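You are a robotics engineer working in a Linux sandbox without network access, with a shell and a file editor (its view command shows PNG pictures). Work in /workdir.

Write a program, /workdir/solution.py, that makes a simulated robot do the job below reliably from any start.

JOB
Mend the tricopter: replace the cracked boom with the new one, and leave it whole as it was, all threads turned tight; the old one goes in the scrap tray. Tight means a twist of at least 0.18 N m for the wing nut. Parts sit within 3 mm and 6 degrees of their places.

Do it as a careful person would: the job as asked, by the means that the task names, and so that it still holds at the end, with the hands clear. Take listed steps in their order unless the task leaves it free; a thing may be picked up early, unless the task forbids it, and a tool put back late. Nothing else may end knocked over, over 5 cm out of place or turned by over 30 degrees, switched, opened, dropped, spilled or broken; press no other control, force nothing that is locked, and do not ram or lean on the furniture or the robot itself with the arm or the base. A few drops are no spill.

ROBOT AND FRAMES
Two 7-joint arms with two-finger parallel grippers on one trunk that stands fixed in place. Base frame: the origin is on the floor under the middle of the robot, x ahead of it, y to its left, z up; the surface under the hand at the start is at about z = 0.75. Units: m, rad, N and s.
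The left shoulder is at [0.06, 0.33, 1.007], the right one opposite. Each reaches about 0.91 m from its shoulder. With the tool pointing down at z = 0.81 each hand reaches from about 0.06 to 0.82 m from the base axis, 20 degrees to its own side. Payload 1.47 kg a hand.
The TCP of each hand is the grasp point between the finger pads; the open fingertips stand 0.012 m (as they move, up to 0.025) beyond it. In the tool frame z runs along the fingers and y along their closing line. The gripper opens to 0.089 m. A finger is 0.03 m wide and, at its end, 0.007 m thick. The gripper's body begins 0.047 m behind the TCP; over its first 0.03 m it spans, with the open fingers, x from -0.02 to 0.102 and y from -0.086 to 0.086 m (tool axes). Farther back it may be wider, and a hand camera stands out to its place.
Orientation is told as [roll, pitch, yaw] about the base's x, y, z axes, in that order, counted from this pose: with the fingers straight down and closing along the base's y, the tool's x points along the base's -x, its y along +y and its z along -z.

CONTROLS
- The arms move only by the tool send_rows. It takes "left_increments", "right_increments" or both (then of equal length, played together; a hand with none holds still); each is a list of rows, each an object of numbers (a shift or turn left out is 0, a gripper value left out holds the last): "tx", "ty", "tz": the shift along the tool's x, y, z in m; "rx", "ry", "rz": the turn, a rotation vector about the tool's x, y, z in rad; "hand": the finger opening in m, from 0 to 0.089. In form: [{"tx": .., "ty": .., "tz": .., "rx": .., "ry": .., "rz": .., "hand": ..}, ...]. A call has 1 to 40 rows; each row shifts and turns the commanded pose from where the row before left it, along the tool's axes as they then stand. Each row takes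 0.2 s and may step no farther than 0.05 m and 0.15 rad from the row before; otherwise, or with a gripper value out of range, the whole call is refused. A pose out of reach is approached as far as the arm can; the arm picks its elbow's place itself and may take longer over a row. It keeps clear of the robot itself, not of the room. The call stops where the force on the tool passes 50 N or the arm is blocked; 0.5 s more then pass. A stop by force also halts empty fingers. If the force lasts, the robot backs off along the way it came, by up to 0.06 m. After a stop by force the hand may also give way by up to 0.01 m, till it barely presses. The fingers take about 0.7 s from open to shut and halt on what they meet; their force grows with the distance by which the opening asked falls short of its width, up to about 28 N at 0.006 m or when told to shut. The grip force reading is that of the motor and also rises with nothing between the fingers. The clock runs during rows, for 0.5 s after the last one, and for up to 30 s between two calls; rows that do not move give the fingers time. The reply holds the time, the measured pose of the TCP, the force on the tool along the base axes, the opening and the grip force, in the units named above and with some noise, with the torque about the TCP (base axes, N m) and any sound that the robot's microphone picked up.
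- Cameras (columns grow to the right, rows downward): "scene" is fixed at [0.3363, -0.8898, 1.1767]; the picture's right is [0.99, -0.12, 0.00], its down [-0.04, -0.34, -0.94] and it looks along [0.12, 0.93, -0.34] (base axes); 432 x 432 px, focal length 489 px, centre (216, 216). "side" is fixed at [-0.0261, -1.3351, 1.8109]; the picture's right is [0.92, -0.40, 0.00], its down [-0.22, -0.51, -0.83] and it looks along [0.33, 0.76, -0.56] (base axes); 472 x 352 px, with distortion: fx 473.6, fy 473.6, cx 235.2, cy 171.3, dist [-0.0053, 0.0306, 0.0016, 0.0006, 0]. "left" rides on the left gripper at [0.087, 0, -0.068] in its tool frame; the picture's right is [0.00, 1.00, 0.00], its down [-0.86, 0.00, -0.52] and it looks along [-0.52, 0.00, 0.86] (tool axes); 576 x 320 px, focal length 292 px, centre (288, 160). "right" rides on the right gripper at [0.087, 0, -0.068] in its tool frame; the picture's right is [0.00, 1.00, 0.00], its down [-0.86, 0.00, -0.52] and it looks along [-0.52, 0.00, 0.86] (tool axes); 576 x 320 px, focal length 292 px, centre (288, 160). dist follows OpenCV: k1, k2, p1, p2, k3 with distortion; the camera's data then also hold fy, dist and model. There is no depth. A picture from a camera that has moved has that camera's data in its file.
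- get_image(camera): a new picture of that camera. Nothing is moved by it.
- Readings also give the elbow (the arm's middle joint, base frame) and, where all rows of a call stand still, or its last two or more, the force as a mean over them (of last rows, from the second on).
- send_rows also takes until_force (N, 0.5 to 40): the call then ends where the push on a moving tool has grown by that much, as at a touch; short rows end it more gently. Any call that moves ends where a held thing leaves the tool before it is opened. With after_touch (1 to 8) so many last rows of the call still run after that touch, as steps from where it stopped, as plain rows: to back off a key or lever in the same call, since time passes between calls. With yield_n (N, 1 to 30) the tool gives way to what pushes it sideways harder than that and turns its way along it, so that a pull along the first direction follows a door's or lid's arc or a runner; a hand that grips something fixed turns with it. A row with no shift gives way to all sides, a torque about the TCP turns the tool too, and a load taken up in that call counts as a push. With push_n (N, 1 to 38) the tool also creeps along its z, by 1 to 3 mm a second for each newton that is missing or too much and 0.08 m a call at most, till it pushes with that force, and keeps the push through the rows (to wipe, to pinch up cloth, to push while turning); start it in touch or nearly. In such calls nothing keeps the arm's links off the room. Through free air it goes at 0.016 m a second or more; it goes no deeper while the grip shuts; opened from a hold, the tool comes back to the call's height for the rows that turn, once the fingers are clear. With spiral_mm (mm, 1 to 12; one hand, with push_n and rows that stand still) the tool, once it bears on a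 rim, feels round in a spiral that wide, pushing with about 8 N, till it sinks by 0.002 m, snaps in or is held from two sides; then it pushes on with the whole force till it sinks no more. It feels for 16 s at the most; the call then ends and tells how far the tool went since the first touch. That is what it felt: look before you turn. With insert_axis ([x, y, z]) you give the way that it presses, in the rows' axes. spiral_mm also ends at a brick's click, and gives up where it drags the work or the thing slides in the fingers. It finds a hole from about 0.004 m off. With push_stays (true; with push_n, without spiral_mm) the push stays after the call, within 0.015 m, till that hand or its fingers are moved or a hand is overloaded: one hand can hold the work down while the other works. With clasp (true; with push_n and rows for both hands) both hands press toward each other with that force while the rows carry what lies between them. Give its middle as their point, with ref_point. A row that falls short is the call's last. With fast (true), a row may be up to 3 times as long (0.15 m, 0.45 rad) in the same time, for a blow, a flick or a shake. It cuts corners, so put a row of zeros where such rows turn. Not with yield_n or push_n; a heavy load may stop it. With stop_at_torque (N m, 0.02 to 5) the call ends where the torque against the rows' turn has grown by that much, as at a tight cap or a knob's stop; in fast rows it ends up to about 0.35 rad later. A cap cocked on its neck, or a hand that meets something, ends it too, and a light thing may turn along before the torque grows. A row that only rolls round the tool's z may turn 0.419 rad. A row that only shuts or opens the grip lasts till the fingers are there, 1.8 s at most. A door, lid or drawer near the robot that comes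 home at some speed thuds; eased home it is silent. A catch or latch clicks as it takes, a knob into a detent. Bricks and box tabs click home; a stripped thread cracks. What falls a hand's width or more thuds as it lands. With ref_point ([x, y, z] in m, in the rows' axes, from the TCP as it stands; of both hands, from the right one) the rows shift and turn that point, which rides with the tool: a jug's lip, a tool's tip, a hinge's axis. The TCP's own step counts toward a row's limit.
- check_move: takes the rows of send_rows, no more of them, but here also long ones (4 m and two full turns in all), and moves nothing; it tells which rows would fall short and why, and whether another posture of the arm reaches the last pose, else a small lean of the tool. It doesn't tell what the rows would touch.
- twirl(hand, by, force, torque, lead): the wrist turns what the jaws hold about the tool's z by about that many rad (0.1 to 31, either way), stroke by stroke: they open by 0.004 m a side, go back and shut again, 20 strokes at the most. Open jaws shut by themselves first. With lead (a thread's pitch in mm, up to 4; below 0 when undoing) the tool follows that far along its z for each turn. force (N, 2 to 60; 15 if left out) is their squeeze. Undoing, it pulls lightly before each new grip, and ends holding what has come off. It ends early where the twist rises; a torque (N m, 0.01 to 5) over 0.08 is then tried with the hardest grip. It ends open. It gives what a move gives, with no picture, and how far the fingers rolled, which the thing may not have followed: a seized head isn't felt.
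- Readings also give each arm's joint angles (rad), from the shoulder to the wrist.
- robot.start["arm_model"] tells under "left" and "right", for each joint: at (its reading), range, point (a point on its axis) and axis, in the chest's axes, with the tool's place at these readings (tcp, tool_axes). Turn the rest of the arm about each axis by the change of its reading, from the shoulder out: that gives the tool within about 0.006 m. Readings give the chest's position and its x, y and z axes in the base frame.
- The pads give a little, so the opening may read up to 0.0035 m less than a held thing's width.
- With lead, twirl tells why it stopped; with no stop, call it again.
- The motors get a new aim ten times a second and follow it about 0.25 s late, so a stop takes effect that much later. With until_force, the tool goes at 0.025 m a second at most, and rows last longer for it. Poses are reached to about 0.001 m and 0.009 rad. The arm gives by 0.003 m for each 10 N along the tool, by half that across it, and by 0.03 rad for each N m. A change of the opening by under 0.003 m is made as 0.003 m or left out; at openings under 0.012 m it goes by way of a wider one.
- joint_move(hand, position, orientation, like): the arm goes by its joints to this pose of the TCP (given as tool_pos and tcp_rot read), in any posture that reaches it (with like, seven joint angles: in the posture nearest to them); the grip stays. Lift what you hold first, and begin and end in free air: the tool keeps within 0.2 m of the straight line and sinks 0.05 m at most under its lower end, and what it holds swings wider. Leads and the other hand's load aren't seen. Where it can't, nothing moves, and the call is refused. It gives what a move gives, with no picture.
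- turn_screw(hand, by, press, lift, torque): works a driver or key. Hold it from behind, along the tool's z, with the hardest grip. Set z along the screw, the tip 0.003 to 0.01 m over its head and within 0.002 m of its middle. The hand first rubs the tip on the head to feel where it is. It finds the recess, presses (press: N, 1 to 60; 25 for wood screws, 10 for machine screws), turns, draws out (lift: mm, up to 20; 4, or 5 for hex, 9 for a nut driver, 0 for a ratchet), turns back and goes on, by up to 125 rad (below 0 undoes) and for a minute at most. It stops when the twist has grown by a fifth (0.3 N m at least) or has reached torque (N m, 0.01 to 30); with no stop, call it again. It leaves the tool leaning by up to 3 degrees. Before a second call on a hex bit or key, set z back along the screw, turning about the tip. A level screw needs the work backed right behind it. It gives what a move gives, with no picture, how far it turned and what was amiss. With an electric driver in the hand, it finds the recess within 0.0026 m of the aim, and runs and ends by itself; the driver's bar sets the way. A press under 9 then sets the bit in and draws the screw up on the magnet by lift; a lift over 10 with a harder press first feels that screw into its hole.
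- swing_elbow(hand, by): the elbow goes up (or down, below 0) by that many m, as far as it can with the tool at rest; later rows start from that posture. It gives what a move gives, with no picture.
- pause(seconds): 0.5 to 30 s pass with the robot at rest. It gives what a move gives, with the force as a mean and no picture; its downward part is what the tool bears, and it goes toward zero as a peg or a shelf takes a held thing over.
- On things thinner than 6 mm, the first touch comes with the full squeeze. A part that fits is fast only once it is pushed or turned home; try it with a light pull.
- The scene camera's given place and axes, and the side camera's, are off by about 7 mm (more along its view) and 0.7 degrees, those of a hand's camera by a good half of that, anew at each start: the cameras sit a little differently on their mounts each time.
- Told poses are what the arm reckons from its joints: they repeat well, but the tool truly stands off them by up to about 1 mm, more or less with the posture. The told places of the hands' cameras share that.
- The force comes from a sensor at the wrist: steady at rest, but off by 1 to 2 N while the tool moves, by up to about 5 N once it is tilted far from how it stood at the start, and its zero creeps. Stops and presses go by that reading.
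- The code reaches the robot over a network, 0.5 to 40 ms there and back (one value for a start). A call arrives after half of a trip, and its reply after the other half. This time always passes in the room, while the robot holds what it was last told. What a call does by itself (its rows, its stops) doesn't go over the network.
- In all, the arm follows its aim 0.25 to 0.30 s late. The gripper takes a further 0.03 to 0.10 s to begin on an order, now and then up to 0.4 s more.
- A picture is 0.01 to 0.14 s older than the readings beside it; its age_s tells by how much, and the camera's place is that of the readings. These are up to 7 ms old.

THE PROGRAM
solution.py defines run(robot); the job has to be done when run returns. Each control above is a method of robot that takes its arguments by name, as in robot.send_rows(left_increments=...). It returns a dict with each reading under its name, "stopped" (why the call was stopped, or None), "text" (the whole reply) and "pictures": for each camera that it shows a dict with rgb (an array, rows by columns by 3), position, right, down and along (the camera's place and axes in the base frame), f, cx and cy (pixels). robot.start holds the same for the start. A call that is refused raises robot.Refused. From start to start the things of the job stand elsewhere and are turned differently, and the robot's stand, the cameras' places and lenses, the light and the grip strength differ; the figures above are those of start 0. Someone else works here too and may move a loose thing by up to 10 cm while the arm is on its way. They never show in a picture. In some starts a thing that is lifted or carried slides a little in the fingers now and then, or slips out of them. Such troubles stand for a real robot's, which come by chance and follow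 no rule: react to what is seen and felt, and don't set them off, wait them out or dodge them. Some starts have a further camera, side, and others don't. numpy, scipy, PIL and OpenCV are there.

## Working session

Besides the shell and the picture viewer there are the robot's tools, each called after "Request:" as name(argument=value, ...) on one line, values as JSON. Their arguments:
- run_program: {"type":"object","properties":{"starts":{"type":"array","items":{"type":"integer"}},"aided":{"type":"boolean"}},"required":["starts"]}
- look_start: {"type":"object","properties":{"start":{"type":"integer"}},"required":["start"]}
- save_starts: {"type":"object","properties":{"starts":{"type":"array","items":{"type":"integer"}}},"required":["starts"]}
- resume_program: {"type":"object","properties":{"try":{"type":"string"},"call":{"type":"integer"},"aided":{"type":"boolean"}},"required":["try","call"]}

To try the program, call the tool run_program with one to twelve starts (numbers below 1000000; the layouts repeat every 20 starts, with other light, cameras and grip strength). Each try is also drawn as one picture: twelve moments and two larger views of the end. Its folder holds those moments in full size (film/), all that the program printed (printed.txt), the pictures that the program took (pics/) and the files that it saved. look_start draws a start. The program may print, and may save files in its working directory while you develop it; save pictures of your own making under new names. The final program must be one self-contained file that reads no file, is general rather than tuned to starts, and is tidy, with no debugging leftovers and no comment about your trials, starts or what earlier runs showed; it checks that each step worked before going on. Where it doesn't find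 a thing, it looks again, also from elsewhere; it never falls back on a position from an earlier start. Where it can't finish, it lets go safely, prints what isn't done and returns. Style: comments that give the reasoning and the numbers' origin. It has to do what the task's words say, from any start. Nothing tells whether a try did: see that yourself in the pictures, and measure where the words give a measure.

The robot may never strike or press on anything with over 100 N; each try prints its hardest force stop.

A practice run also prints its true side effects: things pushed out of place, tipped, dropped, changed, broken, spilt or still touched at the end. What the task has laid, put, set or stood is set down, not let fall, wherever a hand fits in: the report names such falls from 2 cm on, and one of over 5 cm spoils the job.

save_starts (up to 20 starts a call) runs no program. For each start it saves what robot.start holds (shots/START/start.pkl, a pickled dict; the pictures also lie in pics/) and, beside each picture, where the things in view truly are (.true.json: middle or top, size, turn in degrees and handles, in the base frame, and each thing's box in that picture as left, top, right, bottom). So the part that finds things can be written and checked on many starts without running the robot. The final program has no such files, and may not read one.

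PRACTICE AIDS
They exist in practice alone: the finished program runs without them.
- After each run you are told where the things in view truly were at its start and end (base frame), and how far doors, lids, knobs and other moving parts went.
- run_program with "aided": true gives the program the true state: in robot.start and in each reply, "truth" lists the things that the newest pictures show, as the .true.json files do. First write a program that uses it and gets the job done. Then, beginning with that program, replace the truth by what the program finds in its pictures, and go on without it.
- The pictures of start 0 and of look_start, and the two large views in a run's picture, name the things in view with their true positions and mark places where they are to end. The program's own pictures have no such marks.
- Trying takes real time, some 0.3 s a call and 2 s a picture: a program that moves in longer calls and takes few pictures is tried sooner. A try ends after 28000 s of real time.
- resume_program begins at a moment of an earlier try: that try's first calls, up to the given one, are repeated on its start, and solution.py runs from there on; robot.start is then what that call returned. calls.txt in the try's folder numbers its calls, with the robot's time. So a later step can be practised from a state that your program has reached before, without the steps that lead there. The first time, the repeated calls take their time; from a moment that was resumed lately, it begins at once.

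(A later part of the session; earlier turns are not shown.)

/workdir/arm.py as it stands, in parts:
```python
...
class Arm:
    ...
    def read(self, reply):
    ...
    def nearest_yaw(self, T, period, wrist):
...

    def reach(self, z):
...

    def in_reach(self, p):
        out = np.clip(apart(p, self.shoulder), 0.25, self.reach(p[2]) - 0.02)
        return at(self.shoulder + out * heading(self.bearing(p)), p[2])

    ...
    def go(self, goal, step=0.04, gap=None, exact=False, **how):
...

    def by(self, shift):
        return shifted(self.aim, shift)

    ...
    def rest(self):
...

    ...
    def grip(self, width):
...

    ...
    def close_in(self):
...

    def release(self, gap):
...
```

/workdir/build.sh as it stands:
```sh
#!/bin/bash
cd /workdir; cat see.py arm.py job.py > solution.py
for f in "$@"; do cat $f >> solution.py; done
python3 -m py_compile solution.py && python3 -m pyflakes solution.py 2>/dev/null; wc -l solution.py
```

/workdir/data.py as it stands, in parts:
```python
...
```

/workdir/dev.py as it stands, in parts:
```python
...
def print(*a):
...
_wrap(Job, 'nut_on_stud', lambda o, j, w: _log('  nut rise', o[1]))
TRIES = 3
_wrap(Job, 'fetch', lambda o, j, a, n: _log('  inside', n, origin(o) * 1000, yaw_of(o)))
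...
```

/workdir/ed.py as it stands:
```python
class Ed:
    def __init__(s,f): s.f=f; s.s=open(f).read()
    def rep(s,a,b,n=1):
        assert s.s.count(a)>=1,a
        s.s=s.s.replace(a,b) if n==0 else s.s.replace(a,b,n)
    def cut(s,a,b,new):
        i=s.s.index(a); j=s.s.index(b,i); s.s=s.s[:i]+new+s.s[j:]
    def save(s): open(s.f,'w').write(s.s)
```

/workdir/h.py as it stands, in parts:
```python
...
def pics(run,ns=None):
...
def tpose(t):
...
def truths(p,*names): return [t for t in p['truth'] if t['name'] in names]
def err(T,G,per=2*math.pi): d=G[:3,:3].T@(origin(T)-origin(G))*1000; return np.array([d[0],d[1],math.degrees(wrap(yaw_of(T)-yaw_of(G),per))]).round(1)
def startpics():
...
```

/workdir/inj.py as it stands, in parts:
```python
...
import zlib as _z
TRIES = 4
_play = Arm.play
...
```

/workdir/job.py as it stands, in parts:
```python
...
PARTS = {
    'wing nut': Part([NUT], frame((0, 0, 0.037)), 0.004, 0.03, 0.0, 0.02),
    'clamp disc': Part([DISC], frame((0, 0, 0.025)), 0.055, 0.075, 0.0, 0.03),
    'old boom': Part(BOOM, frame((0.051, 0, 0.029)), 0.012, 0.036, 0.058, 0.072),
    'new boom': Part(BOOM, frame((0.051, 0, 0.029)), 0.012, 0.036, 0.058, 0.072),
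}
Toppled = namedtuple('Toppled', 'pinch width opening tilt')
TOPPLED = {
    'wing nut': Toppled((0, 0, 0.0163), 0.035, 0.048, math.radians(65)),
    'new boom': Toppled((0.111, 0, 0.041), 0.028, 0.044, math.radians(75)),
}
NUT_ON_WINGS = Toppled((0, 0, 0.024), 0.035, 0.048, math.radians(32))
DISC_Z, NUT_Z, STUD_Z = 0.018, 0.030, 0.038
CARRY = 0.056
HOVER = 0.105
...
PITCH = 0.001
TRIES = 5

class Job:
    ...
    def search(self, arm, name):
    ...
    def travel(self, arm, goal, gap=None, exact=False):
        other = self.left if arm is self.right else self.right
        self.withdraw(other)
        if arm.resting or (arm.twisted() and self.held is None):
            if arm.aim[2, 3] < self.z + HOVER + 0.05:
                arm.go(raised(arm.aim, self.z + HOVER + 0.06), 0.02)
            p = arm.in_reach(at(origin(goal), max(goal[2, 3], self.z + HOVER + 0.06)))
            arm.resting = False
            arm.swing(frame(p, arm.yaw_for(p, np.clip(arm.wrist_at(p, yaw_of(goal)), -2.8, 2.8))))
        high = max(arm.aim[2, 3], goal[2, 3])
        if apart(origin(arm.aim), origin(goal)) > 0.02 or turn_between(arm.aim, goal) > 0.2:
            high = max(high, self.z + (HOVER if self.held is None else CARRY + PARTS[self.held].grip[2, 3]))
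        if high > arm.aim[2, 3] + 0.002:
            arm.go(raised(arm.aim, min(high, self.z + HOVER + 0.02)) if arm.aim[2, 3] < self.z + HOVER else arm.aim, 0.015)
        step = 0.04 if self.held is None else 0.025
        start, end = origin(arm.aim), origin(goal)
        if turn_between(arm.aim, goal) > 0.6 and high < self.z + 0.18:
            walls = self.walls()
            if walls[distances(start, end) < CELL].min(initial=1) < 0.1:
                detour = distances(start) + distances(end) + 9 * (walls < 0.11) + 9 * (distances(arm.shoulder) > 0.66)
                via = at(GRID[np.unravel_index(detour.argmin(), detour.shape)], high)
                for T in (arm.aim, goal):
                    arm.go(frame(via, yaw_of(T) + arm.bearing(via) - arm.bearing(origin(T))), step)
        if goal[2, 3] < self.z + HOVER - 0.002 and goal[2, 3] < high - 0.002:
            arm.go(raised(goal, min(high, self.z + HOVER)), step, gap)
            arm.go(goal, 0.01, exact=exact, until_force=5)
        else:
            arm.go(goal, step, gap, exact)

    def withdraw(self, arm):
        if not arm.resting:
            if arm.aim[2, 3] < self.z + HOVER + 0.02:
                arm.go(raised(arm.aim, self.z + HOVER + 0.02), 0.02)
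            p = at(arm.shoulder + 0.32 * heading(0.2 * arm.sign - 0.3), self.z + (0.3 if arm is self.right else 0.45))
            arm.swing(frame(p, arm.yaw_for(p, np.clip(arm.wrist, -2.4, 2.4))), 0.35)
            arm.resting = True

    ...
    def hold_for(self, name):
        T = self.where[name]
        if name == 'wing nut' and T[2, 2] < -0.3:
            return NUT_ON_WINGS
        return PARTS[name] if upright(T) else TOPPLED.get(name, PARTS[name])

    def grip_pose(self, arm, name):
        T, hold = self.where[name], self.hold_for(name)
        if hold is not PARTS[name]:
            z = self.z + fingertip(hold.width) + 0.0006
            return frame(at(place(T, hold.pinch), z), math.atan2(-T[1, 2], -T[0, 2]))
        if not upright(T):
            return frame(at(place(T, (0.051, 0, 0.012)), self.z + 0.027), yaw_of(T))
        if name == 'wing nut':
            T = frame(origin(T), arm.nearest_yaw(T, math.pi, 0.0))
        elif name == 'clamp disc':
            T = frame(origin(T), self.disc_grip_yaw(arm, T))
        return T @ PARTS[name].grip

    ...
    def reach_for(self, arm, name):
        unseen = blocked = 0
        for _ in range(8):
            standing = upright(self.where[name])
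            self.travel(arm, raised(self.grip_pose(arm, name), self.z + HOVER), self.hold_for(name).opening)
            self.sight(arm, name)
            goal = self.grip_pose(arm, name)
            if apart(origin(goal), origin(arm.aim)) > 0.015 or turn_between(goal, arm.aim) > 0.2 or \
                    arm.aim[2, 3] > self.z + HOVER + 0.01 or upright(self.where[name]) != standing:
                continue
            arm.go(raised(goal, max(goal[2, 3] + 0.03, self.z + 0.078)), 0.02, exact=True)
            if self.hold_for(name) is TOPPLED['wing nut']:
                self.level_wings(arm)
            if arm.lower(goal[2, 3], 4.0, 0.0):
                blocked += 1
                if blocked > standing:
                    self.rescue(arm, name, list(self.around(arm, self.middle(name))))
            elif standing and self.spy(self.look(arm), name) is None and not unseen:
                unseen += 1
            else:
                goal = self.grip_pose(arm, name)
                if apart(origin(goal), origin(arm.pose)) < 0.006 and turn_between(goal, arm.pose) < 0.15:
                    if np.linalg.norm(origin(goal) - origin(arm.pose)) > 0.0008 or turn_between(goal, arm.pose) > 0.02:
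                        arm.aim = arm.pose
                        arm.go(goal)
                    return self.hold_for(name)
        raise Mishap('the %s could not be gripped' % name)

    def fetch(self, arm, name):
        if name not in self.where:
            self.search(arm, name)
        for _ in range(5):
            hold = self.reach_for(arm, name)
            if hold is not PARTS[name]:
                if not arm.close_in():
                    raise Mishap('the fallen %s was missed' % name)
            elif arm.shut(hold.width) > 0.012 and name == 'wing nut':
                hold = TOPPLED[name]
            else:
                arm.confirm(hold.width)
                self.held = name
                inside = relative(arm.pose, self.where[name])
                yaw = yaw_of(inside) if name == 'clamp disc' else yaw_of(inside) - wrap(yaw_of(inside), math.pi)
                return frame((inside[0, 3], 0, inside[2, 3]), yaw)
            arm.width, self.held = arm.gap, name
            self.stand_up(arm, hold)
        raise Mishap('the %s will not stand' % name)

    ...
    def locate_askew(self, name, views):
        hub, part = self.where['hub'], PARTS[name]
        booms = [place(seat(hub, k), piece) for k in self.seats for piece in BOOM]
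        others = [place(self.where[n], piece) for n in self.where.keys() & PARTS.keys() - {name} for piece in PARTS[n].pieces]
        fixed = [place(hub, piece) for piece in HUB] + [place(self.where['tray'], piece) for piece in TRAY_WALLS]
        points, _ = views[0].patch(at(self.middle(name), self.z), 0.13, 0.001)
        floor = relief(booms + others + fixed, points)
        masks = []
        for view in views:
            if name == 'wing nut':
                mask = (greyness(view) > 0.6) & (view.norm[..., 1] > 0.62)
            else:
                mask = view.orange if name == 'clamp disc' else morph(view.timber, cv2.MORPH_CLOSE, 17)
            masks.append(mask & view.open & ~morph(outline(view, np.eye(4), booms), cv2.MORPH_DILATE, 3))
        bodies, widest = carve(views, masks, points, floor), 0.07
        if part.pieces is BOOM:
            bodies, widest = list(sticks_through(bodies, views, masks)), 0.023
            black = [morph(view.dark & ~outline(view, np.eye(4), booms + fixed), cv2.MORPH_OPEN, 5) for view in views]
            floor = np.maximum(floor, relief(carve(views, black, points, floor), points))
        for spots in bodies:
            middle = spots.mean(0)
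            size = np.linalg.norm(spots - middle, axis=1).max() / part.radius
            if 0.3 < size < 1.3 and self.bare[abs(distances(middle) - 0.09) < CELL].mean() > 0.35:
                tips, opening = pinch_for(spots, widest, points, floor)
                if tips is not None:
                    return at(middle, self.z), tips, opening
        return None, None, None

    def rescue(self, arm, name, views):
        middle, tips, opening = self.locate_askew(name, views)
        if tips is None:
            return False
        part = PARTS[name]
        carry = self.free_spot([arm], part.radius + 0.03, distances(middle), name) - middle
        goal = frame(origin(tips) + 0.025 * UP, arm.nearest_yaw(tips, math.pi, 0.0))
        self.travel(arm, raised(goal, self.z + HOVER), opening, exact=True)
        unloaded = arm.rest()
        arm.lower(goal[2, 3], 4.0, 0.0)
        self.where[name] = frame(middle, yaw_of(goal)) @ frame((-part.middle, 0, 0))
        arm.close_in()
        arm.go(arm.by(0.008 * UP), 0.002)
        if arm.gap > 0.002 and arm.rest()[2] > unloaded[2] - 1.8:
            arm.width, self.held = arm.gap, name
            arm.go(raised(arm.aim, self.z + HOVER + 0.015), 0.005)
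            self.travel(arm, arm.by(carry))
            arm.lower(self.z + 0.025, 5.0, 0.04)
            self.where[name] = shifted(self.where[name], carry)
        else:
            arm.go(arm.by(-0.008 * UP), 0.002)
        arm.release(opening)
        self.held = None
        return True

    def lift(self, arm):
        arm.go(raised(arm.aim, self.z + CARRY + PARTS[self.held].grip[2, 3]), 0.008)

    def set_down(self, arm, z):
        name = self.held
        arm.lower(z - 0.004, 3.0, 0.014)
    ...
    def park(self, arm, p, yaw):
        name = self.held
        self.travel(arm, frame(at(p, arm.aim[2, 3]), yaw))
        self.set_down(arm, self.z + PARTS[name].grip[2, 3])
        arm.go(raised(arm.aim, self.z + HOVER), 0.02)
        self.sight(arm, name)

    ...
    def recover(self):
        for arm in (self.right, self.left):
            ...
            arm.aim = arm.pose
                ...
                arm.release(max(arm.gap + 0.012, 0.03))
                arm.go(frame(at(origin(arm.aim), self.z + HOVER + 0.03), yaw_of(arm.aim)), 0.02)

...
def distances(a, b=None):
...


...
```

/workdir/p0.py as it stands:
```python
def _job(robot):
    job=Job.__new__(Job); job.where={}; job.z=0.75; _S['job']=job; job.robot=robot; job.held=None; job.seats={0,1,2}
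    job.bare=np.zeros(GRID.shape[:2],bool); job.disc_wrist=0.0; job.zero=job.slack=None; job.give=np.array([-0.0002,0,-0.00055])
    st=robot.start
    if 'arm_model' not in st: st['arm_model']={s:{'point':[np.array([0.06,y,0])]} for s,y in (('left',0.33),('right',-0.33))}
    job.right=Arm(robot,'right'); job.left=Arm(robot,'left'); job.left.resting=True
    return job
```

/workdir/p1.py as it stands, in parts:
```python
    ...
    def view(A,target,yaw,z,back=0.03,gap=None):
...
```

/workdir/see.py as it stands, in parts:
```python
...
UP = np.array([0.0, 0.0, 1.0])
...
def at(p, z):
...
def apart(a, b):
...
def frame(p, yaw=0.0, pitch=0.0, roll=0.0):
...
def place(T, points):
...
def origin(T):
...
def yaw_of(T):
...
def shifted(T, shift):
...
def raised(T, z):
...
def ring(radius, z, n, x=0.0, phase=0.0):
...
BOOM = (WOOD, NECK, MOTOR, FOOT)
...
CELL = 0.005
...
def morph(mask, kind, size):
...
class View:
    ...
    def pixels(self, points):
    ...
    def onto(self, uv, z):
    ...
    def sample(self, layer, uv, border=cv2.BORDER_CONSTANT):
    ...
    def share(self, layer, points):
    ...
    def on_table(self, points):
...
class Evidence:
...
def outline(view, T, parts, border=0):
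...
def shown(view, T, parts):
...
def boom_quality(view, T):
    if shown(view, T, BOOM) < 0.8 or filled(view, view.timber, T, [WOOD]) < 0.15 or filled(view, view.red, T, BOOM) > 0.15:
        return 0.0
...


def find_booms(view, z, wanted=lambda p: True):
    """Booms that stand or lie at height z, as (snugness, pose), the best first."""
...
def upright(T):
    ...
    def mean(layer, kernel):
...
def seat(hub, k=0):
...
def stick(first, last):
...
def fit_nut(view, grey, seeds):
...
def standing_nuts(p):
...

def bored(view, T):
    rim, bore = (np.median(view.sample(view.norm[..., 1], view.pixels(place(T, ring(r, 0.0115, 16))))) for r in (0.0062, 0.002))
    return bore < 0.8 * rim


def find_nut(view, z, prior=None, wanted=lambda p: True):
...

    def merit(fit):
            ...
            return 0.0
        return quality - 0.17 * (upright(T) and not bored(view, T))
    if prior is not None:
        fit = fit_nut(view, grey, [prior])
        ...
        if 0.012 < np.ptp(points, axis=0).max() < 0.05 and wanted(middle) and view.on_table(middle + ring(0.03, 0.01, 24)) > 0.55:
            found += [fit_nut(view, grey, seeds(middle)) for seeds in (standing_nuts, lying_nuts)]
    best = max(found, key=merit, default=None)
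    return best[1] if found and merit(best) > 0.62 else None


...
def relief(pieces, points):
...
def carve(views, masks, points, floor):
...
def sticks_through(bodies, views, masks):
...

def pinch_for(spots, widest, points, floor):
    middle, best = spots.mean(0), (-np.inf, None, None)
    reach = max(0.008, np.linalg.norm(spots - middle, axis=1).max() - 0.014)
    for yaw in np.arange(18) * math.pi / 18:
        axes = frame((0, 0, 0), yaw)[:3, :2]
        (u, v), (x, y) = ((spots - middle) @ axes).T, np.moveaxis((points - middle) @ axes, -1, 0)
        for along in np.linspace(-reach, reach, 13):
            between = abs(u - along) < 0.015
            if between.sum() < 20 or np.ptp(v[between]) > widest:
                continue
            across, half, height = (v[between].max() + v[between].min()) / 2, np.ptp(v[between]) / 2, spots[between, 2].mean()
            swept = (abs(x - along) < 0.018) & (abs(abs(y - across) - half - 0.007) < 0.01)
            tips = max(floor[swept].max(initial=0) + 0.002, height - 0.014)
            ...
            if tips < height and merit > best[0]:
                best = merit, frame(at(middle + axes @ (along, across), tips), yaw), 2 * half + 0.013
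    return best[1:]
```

```bash
cd /workdir && cat > e14.py <<'EOF'
from ed import Ed
e=Ed('see.py')
e.rep("""def bored(view, T):
    rim, bore = (np.median(view.sample(view.norm[..., 1], view.pixels(place(T, ring(r, 0.0115, 16))))) for r in (0.0062, 0.002))
""","""def inverted_nuts(p):
    return [T @ frame((0, 0, 0.022), roll=math.pi) for T in standing_nuts(p)]


def inverted(T):
    return T[2, 2] < -0.9


def bored(view, T):
    top = 0.0115 if upright(T) else 0.0
    rim, bore = (np.median(view.sample(view.norm[..., 1], view.pixels(place(T, ring(r, top, 16))))) for r in (0.0062, 0.002))
""")
e.rep("""        return quality - 0.17 * (upright(T) and not bored(view, T))
""","""        return quality - 0.17 * (abs(T[2, 2]) > 0.9 and not bored(view, T)) - 0.05 * inverted(T)
""")
e.rep("""            found += [fit_nut(view, grey, seeds(middle)) for seeds in (standing_nuts, lying_nuts)]
""","""            found += [fit_nut(view, grey, seeds(middle)) for seeds in (standing_nuts, lying_nuts)]
            found.append(fit_nut(view, grey, inverted_nuts(at(np.median(view.onto(blob, z + 0.021), 0), z))))
""")
e.rep("""    if shown(view, T, BOOM) < 0.8 or filled""","""    flanks = [view.on_table(place(frame(origin(T), yaw_of(T)), stick(0.0, 0.08) + (0, y, -0.012))) for y in (-0.03, 0.03)]
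    if min(flanks) < 0.2:
        return 0.0
    if shown(view, T, BOOM) < 0.8 or filled""")
e.save()

e=Ed('arm.py')
e.rep("""    def in_reach(self, p):
        out = np.clip(apart(p, self.shoulder), 0.25, self.reach(p[2]) - 0.02)
""","""    def in_reach(self, p, spare=0.02):
        out = np.clip(apart(p, self.shoulder), 0.25, self.reach(p[2]) - spare)
""")
e.rep("""    def by(self, shift):""","""    def rise(self, z, step=0.02):
        if z > self.aim[2, 3] + 0.001:
            self.go(self.by(self.in_reach(at(origin(self.aim), z), 0.003) - origin(self.aim)), step)

    def by(self, shift):""")
e.save()

e=Ed('job.py')
e.rep("""                arm.go(raised(arm.aim, self.z + HOVER + 0.06), 0.02)""","""                arm.rise(self.z + HOVER + 0.06)""")
e.rep("""        if high > arm.aim[2, 3] + 0.002:
            arm.go(raised(arm.aim, min(high, self.z + HOVER + 0.02)) if arm.aim[2, 3] < self.z + HOVER else arm.aim, 0.015)
""","""        if arm.aim[2, 3] < min(high - 0.002, self.z + HOVER):
            arm.rise(min(high, self.z + HOVER + 0.02), 0.015)
""")
e.rep("""            if arm.aim[2, 3] < self.z + HOVER + 0.02:
                arm.go(raised(arm.aim, self.z + HOVER + 0.02), 0.02)
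""","""            arm.rise(self.z + HOVER + 0.02)
""")
e.rep("""            arm.go(raised(arm.aim, self.z + HOVER + 0.015), 0.005)""","""            arm.rise(self.z + HOVER + 0.015, 0.005)""")
e.rep("""        arm.go(raised(arm.aim, self.z + CARRY + PARTS[self.held].grip[2, 3]), 0.008)""","""        arm.rise(self.z + CARRY + PARTS[self.held].grip[2, 3], 0.008)""")
e.rep("""        arm.go(raised(arm.aim, self.z + HOVER), 0.02)
        self.sight""","""        arm.rise(self.z + HOVER)
        self.sight""")
e.rep("""                arm.go(frame(at(origin(arm.aim), self.z + HOVER + 0.03), yaw_of(arm.aim)), 0.02)""",
"""                arm.go(frame(arm.in_reach(at(origin(arm.aim), self.z + HOVER + 0.03), 0.01), yaw_of(arm.aim)), 0.02)""")
e.rep("""        if name == 'wing nut' and T[2, 2] < -0.3:
            return NUT_ON_WINGS
""","""        if name == 'wing nut' and T[2, 2] < -0.3:
            return NUT_INVERTED if inverted(T) else NUT_ON_WINGS
""")
e.rep("""        if hold is not PARTS[name]:
            z = self.z""","""        if hold is NUT_INVERTED:
            return frame(at(origin(T), self.z + 0.035), arm.nearest_yaw(T, math.pi, 0.0))
        if hold is not PARTS[name]:
            z = self.z""")
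e.rep("""DISC_Z, NUT_Z""","""NUT_INVERTED = Toppled((0, 0, 0.006), 0.016, 0.034, math.radians(65))
DISC_Z, NUT_Z""")
e.rep("""                hold = TOPPLED[name]
""","""                hold = NUT_INVERTED
""")
e.rep("""            self.travel(arm, raised(self.grip_pose(arm, name), self.z + HOVER), self.hold_for(name).opening)
""","""            above = raised(self.grip_pose(arm, name), self.z + HOVER)
            if apart(origin(above), arm.shoulder) > arm.reach(self.z + HOVER):
                self.search(arm, name)
                continue
            self.travel(arm, above, self.hold_for(name).opening)
""")
e.rep("TRIES = 5","TRIES = 10")
e.rep("""        bodies, widest = carve(views, masks, points, floor), 0.07
        if part.pieces is BOOM:
            bodies, widest = list(sticks_through(bodies, views, masks)), 0.023
            black = [morph(view.dark & ~outline(view, np.eye(4), booms + fixed), cv2.MORPH_OPEN, 5) for view in views]
            floor = np.maximum(floor, relief(carve(views, black, points, floor), points))
        for spots in bodies:
            middle = spots.mean(0)
            size = np.linalg.norm(spots - middle, axis=1).max() / part.radius
            if 0.3 < size < 1.3 and self.bare[abs(distances(middle) - 0.09) < CELL].mean() > 0.35:
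                tips, opening = pinch_for(spots, widest, points, floor)
                if tips is not None:
                    return at(middle, self.z), tips, opening
        return None, None, None
""","""        bodies = carve(views, masks, points, floor)
        if part.pieces is BOOM:
            bodies = list(sticks_through(bodies, views, masks))
            black = [morph(view.dark & ~outline(view, np.eye(4), booms + fixed), cv2.MORPH_OPEN, 5) for view in views]
            motors = list(carve(views, black, points, floor))
        for spots in bodies:
            middle = spots.mean(0)
            size = np.linalg.norm(spots - middle, axis=1).max() / part.radius
            if not 0.3 < size < 1.3 or self.bare[abs(distances(middle) - 0.09) < CELL].mean() < 0.35:
                continue
            if part.pieces is BOOM:
                own = [motor for motor in motors if len(motor) and np.linalg.norm(spots - motor.mean(0), axis=1).min() < 0.025]
                pinch = pinch_for(spots, 0.023, points, np.maximum(floor, relief(motors, points))) or \\
                    pinch_for(np.vstack([spots, *own]), 0.055, points, floor)
            else:
                pinch = pinch_for(spots, 0.07, points, floor)
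            if pinch:
                return at(middle, self.z), *pinch
        return None, None, None
""")
e.rep("""        arm.close_in()
        arm.go(arm.by(0.008 * UP), 0.002)
        if arm.gap > 0.002 and arm.rest()[2] > unloaded[2] - 1.8:
""","""        if not arm.close_in():
            arm.release(opening)
            return True
        arm.go(arm.by(0.008 * UP), 0.002)
        if arm.rest()[2] > unloaded[2] - 1.8:
""")
e.rep("""            self.where[name] = shifted(self.where[name], carry)
        else:
            arm.go(arm.by(-0.008 * UP), 0.002)
        arm.release(opening)
        self.held = None
        return True
""","""            self.where[name] = shifted(self.where[name], carry)
        else:
            arm.go(arm.by(-0.008 * UP), 0.002)
        on_edge = name == 'clamp disc' and self.held and arm.gap < 0.02
        arm.release(0.089 if on_edge else opening)
        self.held = None
        if on_edge:
            arm.rise(self.z + 0.058)
            arm.go(arm.by(0.06 * arm.aim[:3, 1]), 0.004, until_force=5)
            self.where[name] = shifted(self.where[name], 0.033 * arm.aim[:3, 1])
        return True
""")
e.save()
e=Ed('see.py')
e.rep("""    middle, best = spots.mean(0), (-np.inf, None, None)""","""    middle, best = spots.mean(0), (-np.inf,)""")
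e.save()
EOF
python3 e14.py; sed -i 's/^TRIES = 3$//' dev.py; sed -i 's/^TRIES = 4$//' inj.py
python3 a24.py "[('036_start14',151,'old boom',{1,2}),('043_start18',168,'old boom',{1,2}),('043_start18',219,'old boom',{1,2}),('043_start23',227,'new boom',{1,2})]"
```

```text
036_start14 [142, 145, 148, 151] old boom (array([ 0.4541, -0.178 ,  0.7522]), 10, np.float64(0.02), array([ 0.4854, -0.1579,  0.765 ])) [([0.532, -0.167, 0.767], 169.0)] 0.6
043_start18 [159, 162, 165, 168] old boom (array([0.5111, 0.1861, 0.7517]), 80, np.float64(0.022), array([0.5152, 0.153 , 0.7768])) [([0.547, 0.124, 0.772], 131.0)] 0.6
043_start18 [210, 213, 216, 219] old boom (array([0.525 , 0.1398, 0.7651]), 130, np.float64(0.035), array([0.5147, 0.1521, 0.7771])) [([0.547, 0.124, 0.772], 131.0)] 0.6
043_start23 [218, 221, 224, 227] new boom (array([ 0.5486, -0.0964,  0.7701]), 130, np.float64(0.031), array([ 0.5225, -0.1524,  0.7802])) [([0.518, -0.152, 0.785], -131.0)] 0.6
```

View /workdir/v/m.png

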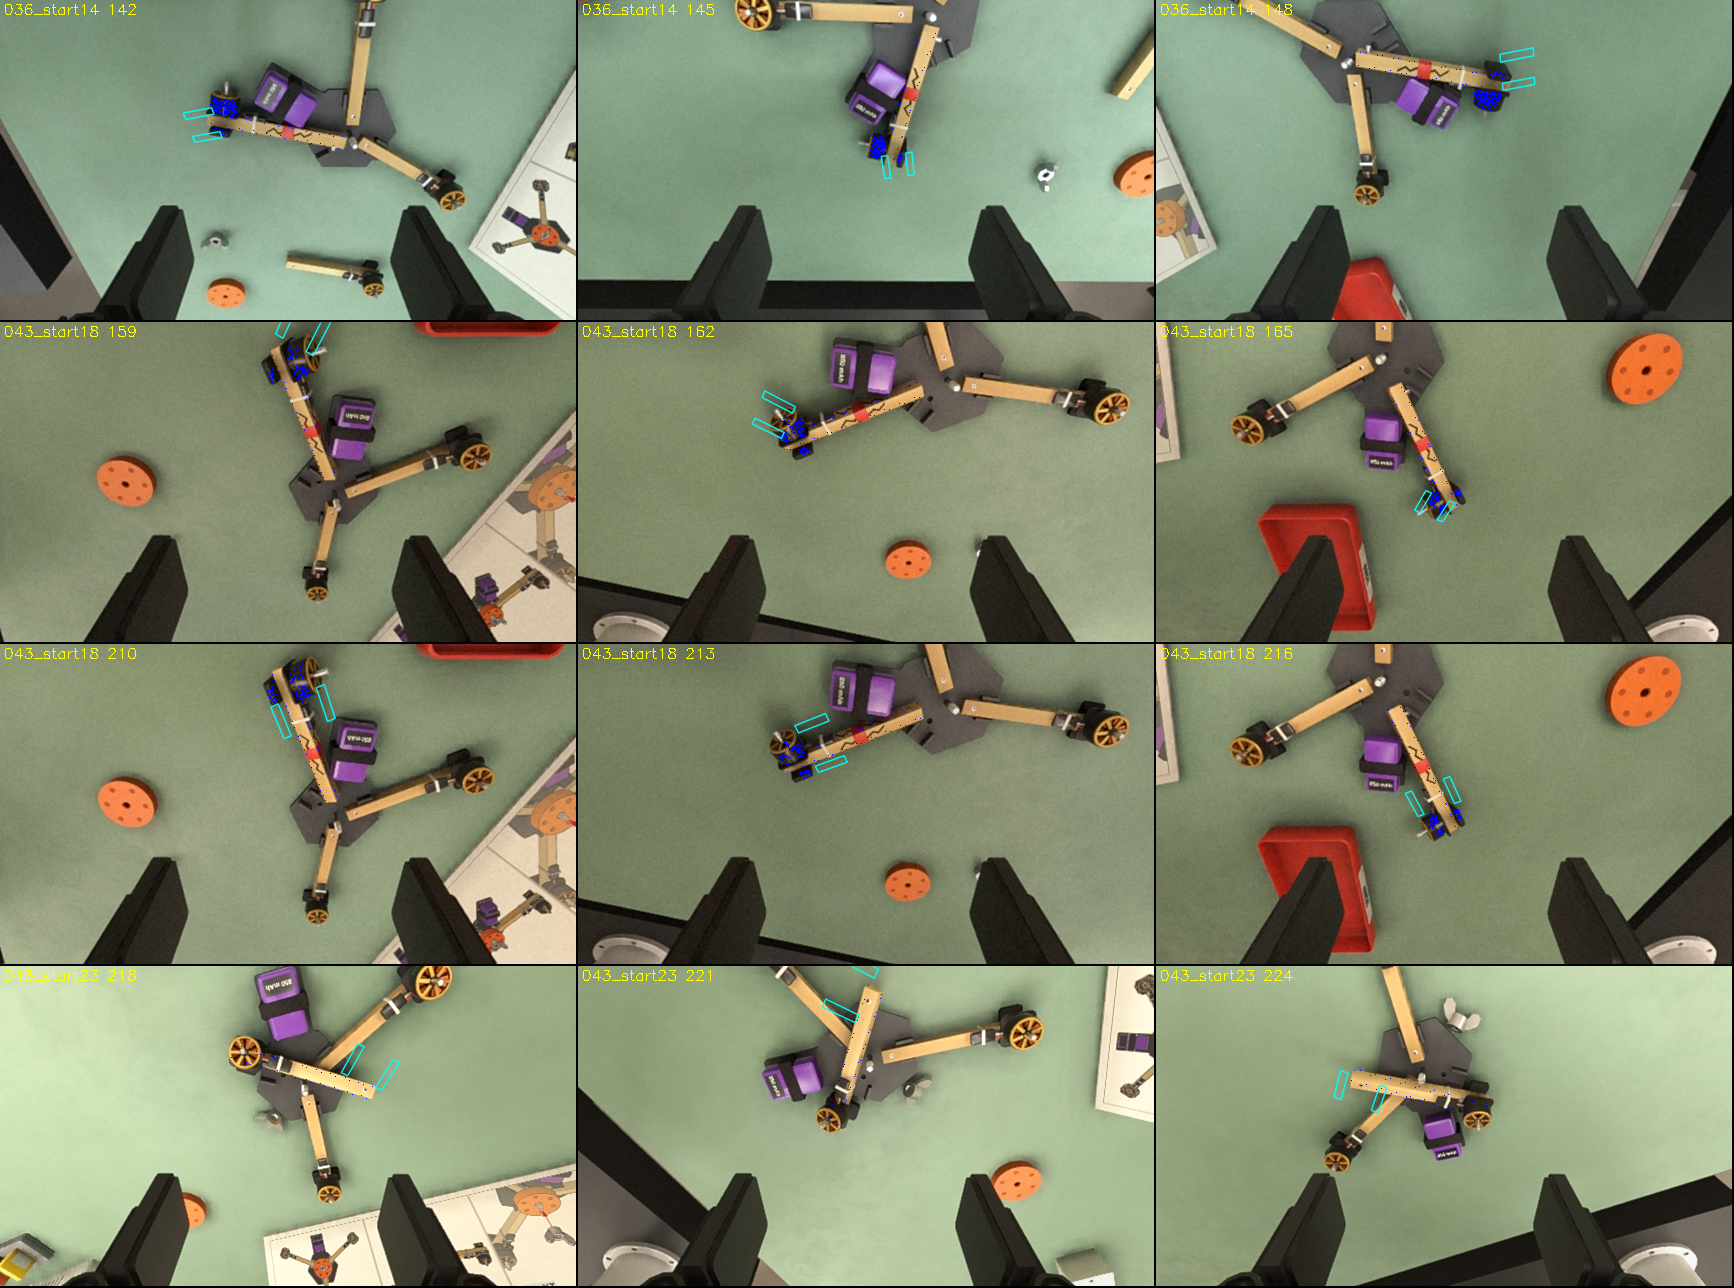

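```bash
cd /workdir && cat > e15.py <<'EOF'
from ed import Ed
e=Ed('see.py')
e.rep("""    reach = max(0.008, np.linalg.norm(spots - middle, axis=1).max() - 0.014)
""","")
e.rep("""        for along in np.linspace(-reach, reach, 13):
            between = abs(u - along) < 0.015
            if between.sum() < 20 or np.ptp(v[between]) > widest:
""","""        for along in np.linspace(min(u.min() + 0.014, -0.006), max(u.max() - 0.014, 0.006), 13):
            between = abs(u - along) < 0.015
            if between.mean() < 0.12 or np.ptp(v[between]) > widest:
""")
e.save()
EOF
python3 e15.py
python3 a24.py "[('036_start14',151,'old boom',{1,2}),('043_start18',168,'old boom',{1,2}),('043_start18',219,'old boom',{1,2}),('043_start23',227,'new boom',{1,2})]"
```

```text
036_start14 [142, 145, 148, 151] old boom (array([ 0.488 , -0.1634,  0.7522]), 0, np.float64(0.046), array([ 0.4854, -0.1579,  0.765 ])) [([0.532, -0.167, 0.767], 169.0)] 0.7
043_start18 [159, 162, 165, 168] old boom (array([0.5103, 0.1504, 0.7641]), 130, np.float64(0.045), array([0.5152, 0.153 , 0.7768])) [([0.547, 0.124, 0.772], 131.0)] 1.0
043_start18 [210, 213, 216, 219] old boom (array([0.5115, 0.1494, 0.7646]), 130, np.float64(0.045), array([0.5147, 0.1521, 0.7771])) [([0.547, 0.124, 0.772], 131.0)] 0.9
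043_start23 [218, 221, 224, 227] new boom (array([ 0.5408, -0.1332,  0.7701]), 60, np.float64(0.032), array([ 0.5225, -0.1524,  0.7802])) [([0.518, -0.152, 0.785], -131.0)] 0.8
```

View /workdir/v/m.png

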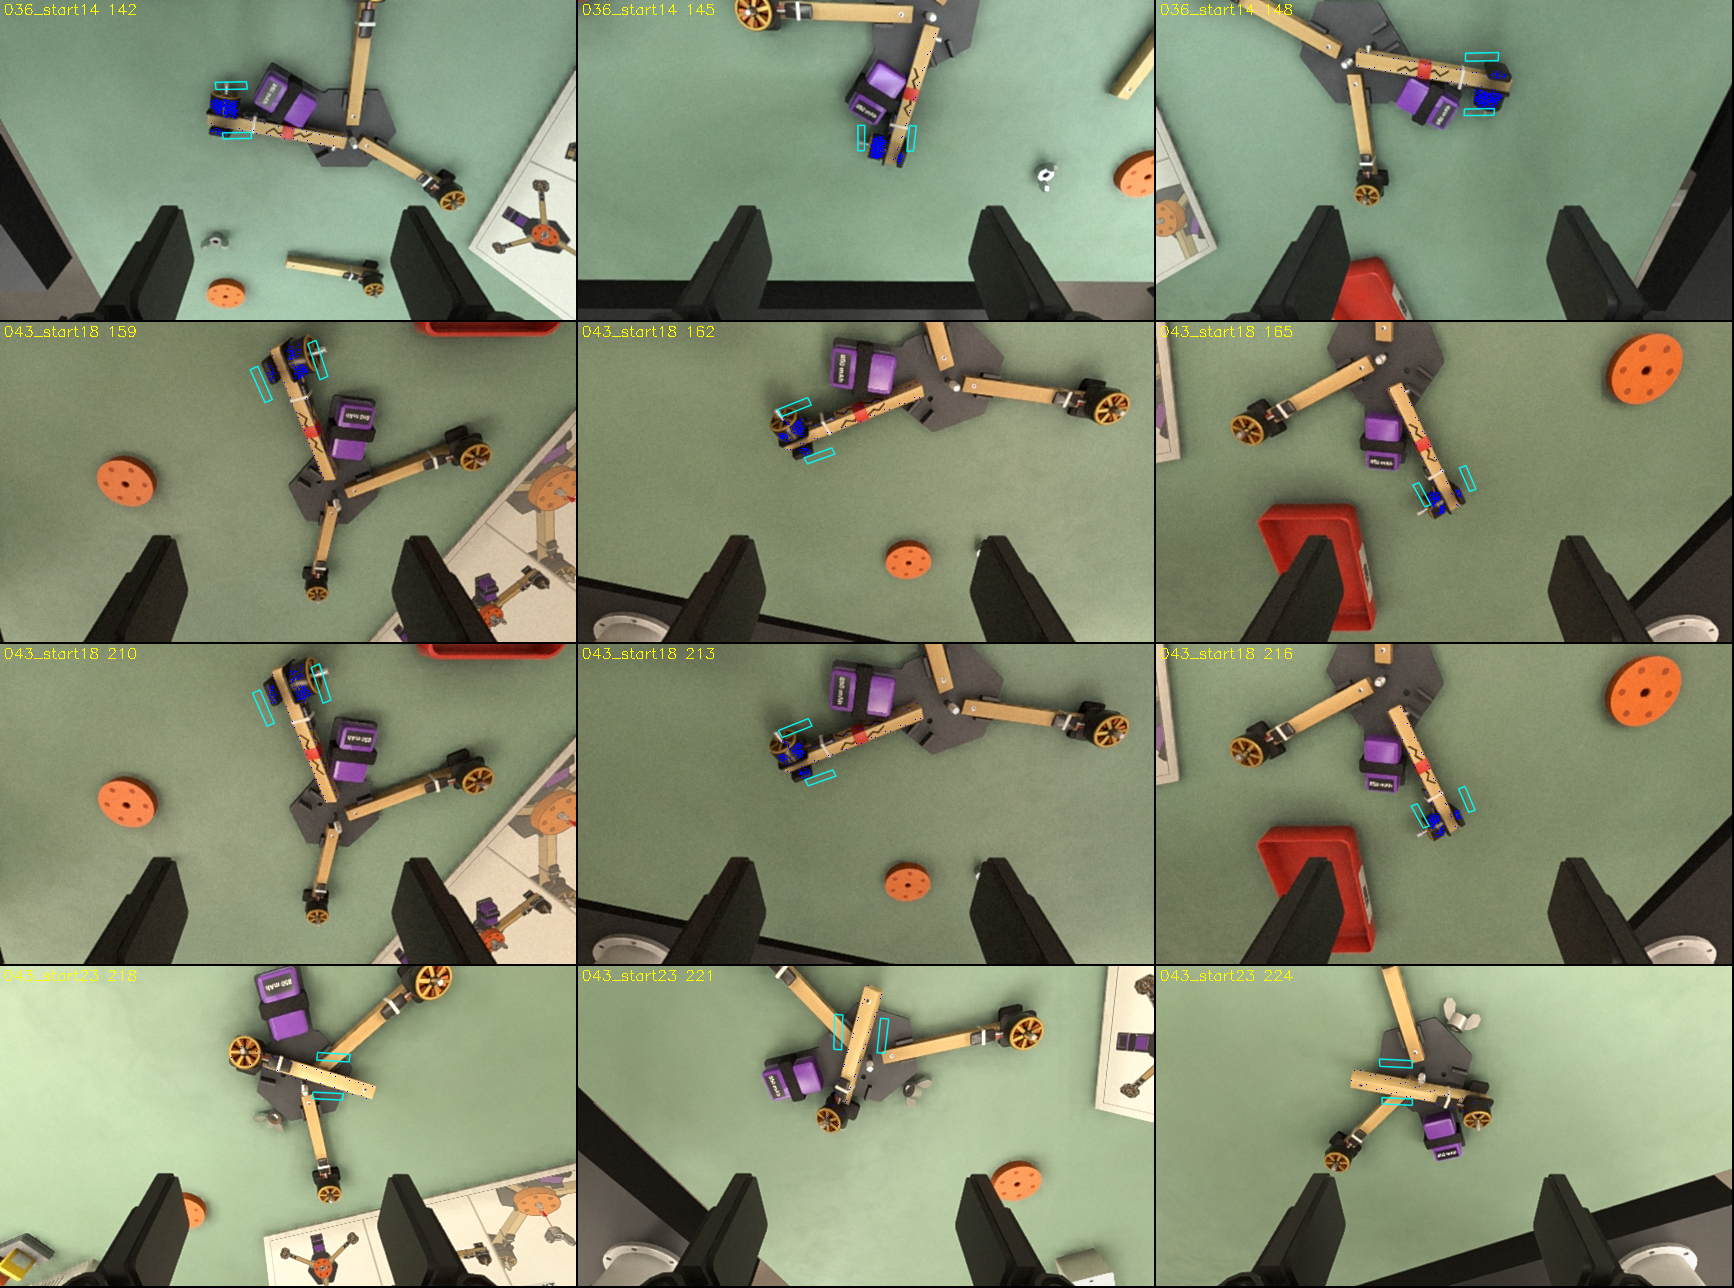

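```bash
cd /workdir && cat > e16.py <<'EOF'
from ed import Ed
e=Ed('see.py')
e.rep("def pinch_for(spots, widest, points, floor):","def pinch_for(spots, widest, points, floor, play=0.0065):")
e.rep("(abs(abs(y - across) - half - 0.007) < 0.01)","(abs(y - across) > half - 0.003) & (abs(y - across) < half + play + 0.01)")
e.rep("2 * half + 0.013","2 * (half + play)")
e.save()
e=Ed('job.py')
e.rep("0.055, points, floor)","0.055, points, floor, 0.017)")
e.save()
EOF
python3 e16.py
python3 a24.py "[('036_start14',151,'old boom',{1,2}),('043_start18',168,'old boom',{1,2})]"
cat > a27.py <<'EOF'
exec(open('h.py').read())
import multiprocessing as mp
def one(run):
    out=[]
    for p in pics(run):
        v=p['v']
        for t in truths(p,'wing nut'):
            c=np.array(t['centre']); d=np.linalg.norm(v.eye-c)
            if c[2]>0.765 or d>0.33 or v.share(v.open,c+ring(0.022,0,12))<0.99: continue
            if t['tilt']<3 and p['n']%3: continue
            T=find_nut(v,0.75,None,lambda q:apart(q,c)<0.04)
            k=None if T is None else int(round(math.degrees(math.acos(np.clip(T[2,2],-1,1)))/30)*30)
            e=None if T is None else apart(place(T,(0,0,0.011)),c)
            out.append((int(round(t['tilt']/30)*30),k,e,run,p['n']))
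    return out
if __name__=='__main__':
    runs=[d[5:] for d in sorted(glob.glob('runs/03[2-9]_*')+glob.glob('runs/04*')) if os.path.exists(d+'/rec.json')]
    with mp.Pool(2) as P: R=sum(P.map(one,runs),[])
    import collections
    for k,n in sorted(collections.Counter((r[0],r[1]) for r in R).items(),key=str):
        es=[r[2] for r in R if (r[0],r[1])==k and r[2] is not None]
        print('true,seen',k,n,np.round(1000*np.percentile(es,[50,95]),1) if es else '',[f'{r[3]}:{r[4]}' for r in R if (r[0],r[1])==k][:4] if k[0]!=k[1] else '')
EOF
time python3 a27.py
```

```text
036_start14 [142, 145, 148, 151] old boom (array([ 0.488 , -0.1634,  0.7522]), 0, np.float64(0.067), array([ 0.4854, -0.1579,  0.765 ])) [([0.532, -0.167, 0.767], 169.0)] 1.1
043_start18 [159, 162, 165, 168] old boom (array([0.5103, 0.1504, 0.7641]), 130, np.float64(0.066), array([0.5152, 0.153 , 0.7768])) [([0.547, 0.124, 0.772], 131.0)] 1.0
true,seen (0, 0) 82 [0.7 2.1] 
true,seen (0, 90) 3 [6.6 6.9] ['034_start4:180', '034_start4:216', '043_start24:159']
true,seen (120, 120) 39 [0.8 1.4] 
true,seen (120, 90) 10 [1.1 1.9] ['034_start11:324', '034_start11:341', '036_start11:187', '036_start11:211']
true,seen (120, None) 14  ['036_start11:119', '036_start11:120', '036_start11:184', '036_start11:208']
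true,seen (180, 180) 89 [0.9 1.9] 
true,seen (60, None) 4  ['043_start0:121', '043_start0:124', '043_start0:127', '043_start0:130']
true,seen (90, 90) 74 [1.2 3.4] 
true,seen (90, None) 7  ['043_start11:154', '043_start11:169', '043_start11:248', '043_start11:257']
real	1m36.404s
user	2m47.867s
sys	0m6.738s
```

```bash
cd /workdir && python3 reg.py boom '0[34][2-9]_start1*' 2>&1 | cut -c1-900; cat > a28.py <<'EOF'
exec(open('h.py').read())
n=ok=0
for p in startpics():
    v=p['v']; hub=[tpose(t) for t in p['truth'] if t['name']=='tricopter hub'][0]
    B=[tpose(t) for t in p['truth'] if t['name']=='boom' and apart(t['centre'],origin(hub))>0.1]
    if not B: continue
    sticks=np.vstack([place(seat(hub,k),stick(0,0.11)) for k in range(3)])
    f=[x for x in find_booms(v,0.75,lambda q:np.linalg.norm(sticks[:,:2]-q[:2],axis=1).min()>0.012 and q[0]>0.2 and abs(q[1])<0.65) if x[0]>0.68]
    s=shown(v,B[0],BOOM)
    if s>0.8 or f: print(p['n'],p['side'],round(s,2),[(round(q,2),err(T,B[0])) for q,T in f[:2]])
EOF
python3 a28.py; python3 mk.py 043_start22 225 "print(job.persist(lambda: job.fetch(arm,'wing nut')), arm.gap)"; sed -n '222,226p' runs/043_start22/calls.txt
```

```text
boom 55 missed 0 rms [0.2  0.16 0.08] p99 [0.7 0.8 0.7]
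missed: []
bad: []
0 right 1.0 [(np.float64(0.71), array([5.3, 1. , 1.3])), (np.float64(0.71), array([5.4, 0.9, 1.5]))]
1 right 1.0 [(np.float64(0.76), array([ 7.7, -0. , -0.5])), (np.float64(0.75), array([ 7.1, -1.3, -0.2]))]
1 left 0.99 [(np.float64(0.87), array([-0.5,  3.7, -1.8])), (np.float64(0.87), array([-0. ,  3.7, -1.3]))]
2 right 1.0 [(np.float64(0.87), array([ 1.5,  0.1, -0.8])), (np.float64(0.86), array([ 1.6, -0. , -0.9]))]
2 left 1.0 [(np.float64(0.8), array([-7.5, -3.7,  0.4])), (np.float64(0.74), array([-1.7, -3. , -0.1]))]
3 right 0.92 [(np.float64(0.89), array([-5.5,  2.5,  0.9])), (np.float64(0.79), array([-3.4,  1.7,  2.8]))]
3 left 1.0 [(np.float64(0.79), array([ 0.9,  2.3, -0.2])), (np.float64(0.77), array([ 1.2,  2.4, -0.2]))]
4 right 1.0 [(np.float64(0.83), array([ 2.2,  7.8, -0.6])), (np.float64(0.8), array([4.7, 8.2, 0.3]))]
4 left 0.73 [(np.float64(0.79), array([13.5, -6.2,  0.5]))]
5 right 0.91 [(np.float64(0.86), array([ -2.5, -13.1,  -2.3])), (np.float64(0.85), array([ 1. , -6.4,  0.1]))]
6 right 1.0 [(np.float64(0.87), array([ 1.6, -0.2,  1. ])), (np.float64(0.83), array([ 5.4,  1.5, -1.9]))]
8 right 0.91 [(np.float64(0.87), array([ 7.5, -4.9,  0.1])), (np.float64(0.85), array([ 4.5, -5.5,  1.2]))]
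9 right 1.0 [(np.float64(0.88), array([-8.4, -2.9,  0.5])), (np.float64(0.83), array([-5.6, -2.8,  0.3]))]
9 left 1.0 [(np.float64(0.88), array([ 4.5, -2.5, -0.5])), (np.float64(0.87), array([ 4.9, -2.6, -0.4]))]
10 right 1.0 [(np.float64(0.82), array([ 6.2, -2.4,  0.5])), (np.float64(0.82), array([ 6.3, -3. ,  0.8]))]
11 right 1.0 [(np.float64(0.86), array([-2.2,  5.2,  1.2])), (np.float64(0.85), array([-2.5,  5.2,  1.1]))]
14 right 1.0 [(np.float64(0.84), array([ 7.7, -1. , -0.8])), (np.float64(0.81), array([ 2.6, -1.7,  0. ]))]
15 left 1.0 [(np.float64(0.78), array([ 0.6, -6.4,  0. ]))]
16 right 0.85 [(np.float64(0.89), array([-2.5,  1.2, -1.2])), (np.float64(0.86), array([-2.7, -1.4,  1.8]))]
17 right 1.0 [(np.float64(0.71), array([ 7.7, -0.8, -2.1]))]
18 right 1.0 [(np.float64(0.86), array([ 5.7,  0.6, -3. ])), (np.float64(0.86), array([ 6.4,  0.5, -3.1]))]
19 right 1.0 [(np.float64(0.81), array([ 2.9, -7.3,  0.9])), (np.float64(0.8), array([-0.3, -8.6,  1.2]))]
1907 solution.py
222 328.7 s send_rows
223 330.2 s send_rows
224 331.1 s swing_elbow
225 331.1 s get_image
226 332.3 s send_rows
```

Request:
resume_program(try="043_start22", call=224, aided=true)

```text
start 22: the program ran to its end; ended at 389 s after 43 calls; force stops 0; side effects: tri nut is still touched; picture: runs/044_start22/film.png
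truly, at the start (base frame, m): tricopter hub middle [0.476, -0.065, 0.769], turned -107.0 degrees; boom middle [0.585, -0.264, 0.774], turned 135.0 degrees; boom middle [0.58, -0.097, 0.774], turned -17.0 degrees; boom middle [0.486, 0.004, 0.774], turned 103.0 degrees; clamp disc middle [0.504, -0.074, 0.774], turned -107.0 degrees; wing nut middle [0.504, -0.074, 0.791], turned -107.0 degrees; cracked boom middle [0.446, -0.128, 0.774], turned -137.0 degrees; tri scrap top [0.609, 0.187, 0.754], turned -100.0 degrees; scrap tray middle [0.609, 0.187, 0.765], turned -100.0 degrees
truly, at the end (base frame, m): tricopter hub middle [0.477, -0.065, 0.769], turned -105.0 degrees; boom middle [0.449, -0.129, 0.774], turned -135.0 degrees; boom middle [0.582, -0.096, 0.774], turned -17.0 degrees; boom middle [0.486, 0.004, 0.774], turned 103.0 degrees; clamp disc middle [0.506, -0.073, 0.774], turned -106.0 degrees; wing nut middle [0.401, 0.134, 0.761], turned -175.0 degrees; cracked boom middle [0.61, 0.187, 0.778], turned 80.0 degrees; tri scrap top [0.609, 0.187, 0.754], turned -100.0 degrees; scrap tray middle [0.609, 0.187, 0.765], turned -100.0 degrees
Trying again: it slipped out of the fingers
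True 0.0041
```

```bash
cd /workdir && grep -n "PRINT\|spy wing\|Error\|fetch [0-9]* \|STOP" runs/044_start22/log.txt | cut -c1-170 | head -50
```

```text
3:  2   332   spy wing nut (array([0.3416, 0.0605, 0.7725]), 55.7, np.float64(-1.0)) err [-0.4  1.5] -0.3 tilt 180 z [0.75, 0.771]
6:  4   333   spy wing nut (array([0.3417, 0.0603, 0.7725]), 56.8, np.float64(-1.0)) err [-0.3  1.3] 0.8 tilt 180 z [0.75, 0.771]
11:  9   341 r fetch 6 p [0.3418, 0.0606, 0.7864] y -2.15 q7 0.134 F [-0.06, -0.6, -0.17] T -0.01 g 0.0156 
14: 13   347 r fetch>stand_up 7 p [0.4097, 0.1352, 0.8446] y -3.049 q7 0.813 F [0.0, -0.4, -0.1] T -0.01 g 0.0 Q [ 1.   0.5 -0.1  1.7  0.   0.9] STOP stopped in row 7 (ri
15: 13   347 PRINT Trying again: it slipped out of the fingers
20: 19   352   spy wing nut (array([0.4104, 0.1347, 0.7725]), 13.9, np.float64(-1.0)) err [0.4 0.7] 0.9 tilt 180 z [0.75, 0.772]
23: 21   354   spy wing nut (array([0.4096, 0.1351, 0.7725]), 15.0, np.float64(-1.0)) err [-0.4  1.1] 2.0 tilt 180 z [0.75, 0.772]
26: 24   360 r fetch 6 p [0.4094, 0.1351, 0.7857] y -2.882 q7 0.665 F [0.07, -0.47, 0.18] T 0.0 g 0.016 
30: 29   374 r fetch>stand_up 40 p [0.4095, 0.1351, 0.782] y -3.068 q7 2.632 F [0.3, 0.0, 0.1] T -0.05 g 0.0156 Q [ 1.5  0.6 -0.3  2.  -1.7  0.8] STOP stopped in row 34 (
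36: 35   380   spy wing nut (array([0.4016, 0.1346, 0.7505]), 4.3, np.float64(1.0)) err [0.6 0.6] 0.3 tilt 0 z [0.75, 0.771]
39: 37   382   spy wing nut (array([0.4015, 0.1347, 0.7505]), 4.9, np.float64(1.0)) err [0.5 0.7] 0.9 tilt 0 z [0.75, 0.771]
44: 41   387   spy wing nut (array([0.4011, 0.1347, 0.7505]), 4.9, np.float64(1.0)) err [0.1 0.7] 0.9 tilt 0 z [0.75, 0.771]
46: 43   388 r fetch 1 p [0.401, 0.1351, 0.7878] y -3.051 q7 0.906 F [-0.14, -0.64, -0.02] T -0.02 g 0.0041 
48: 43   388 PRINT True 0.0041
```

```bash
cd /workdir; python3 mk.py 043_start28 217 "print(job.persist(lambda: job.fetch(arm,'clamp disc')), arm.gap)"; sed -n '212,217p' runs/043_start28/calls.txt
```

```text
1907 solution.py
212 321.9 s get_image
213 321.9 s get_image
214 322.9 s send_rows
215 326.9 s send_rows
216 327.7 s swing_elbow
217 327.7 s get_image
```

Request:
resume_program(try="043_start28", call=216, aided=true)

```text
start 28: the program ran to its end; ended at 407 s after 43 calls; force stops 0; side effects: tri clamp is still touched; picture: runs/045_start28/film.png
truly, at the start (base frame, m): tricopter hub middle [0.553, -0.086, 0.769], turned -63.0 degrees; boom middle [0.555, -0.423, 0.774], turned 5.0 degrees; boom middle [0.65, -0.036, 0.774], turned 27.0 degrees; boom middle [0.512, -0.03, 0.774], turned 147.0 degrees; clamp disc middle [0.579, -0.073, 0.774], turned -63.0 degrees; wing nut middle [0.579, -0.073, 0.791], turned -63.0 degrees; cracked boom middle [0.576, -0.152, 0.774], turned -93.0 degrees; tri scrap top [0.646, 0.136, 0.754], turned -90.0 degrees; scrap tray middle [0.646, 0.136, 0.765], turned -90.0 degrees
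truly, at the end (base frame, m): tricopter hub middle [0.554, -0.088, 0.769], turned -61.0 degrees; boom middle [0.577, -0.153, 0.774], turned -92.0 degrees; boom middle [0.65, -0.036, 0.774], turned 27.0 degrees; boom middle [0.512, -0.031, 0.774], turned 147.0 degrees; clamp disc middle [0.635, -0.332, 0.756], turned 155.0 degrees; wing nut middle [0.458, -0.256, 0.761], turned 11.0 degrees; cracked boom middle [0.643, 0.129, 0.778], turned 91.0 degrees; tri scrap top [0.646, 0.136, 0.754], turned -90.0 degrees; receiver card middle [0.602, -0.735, 0.775], turned 180.0 degrees; leaflet middle [0.903, 0.008, 0.883], turned -89.0 degrees; receiver card middle [0.602, -0.773, 0.775], turned 180.0 degrees
True 0.0551
```

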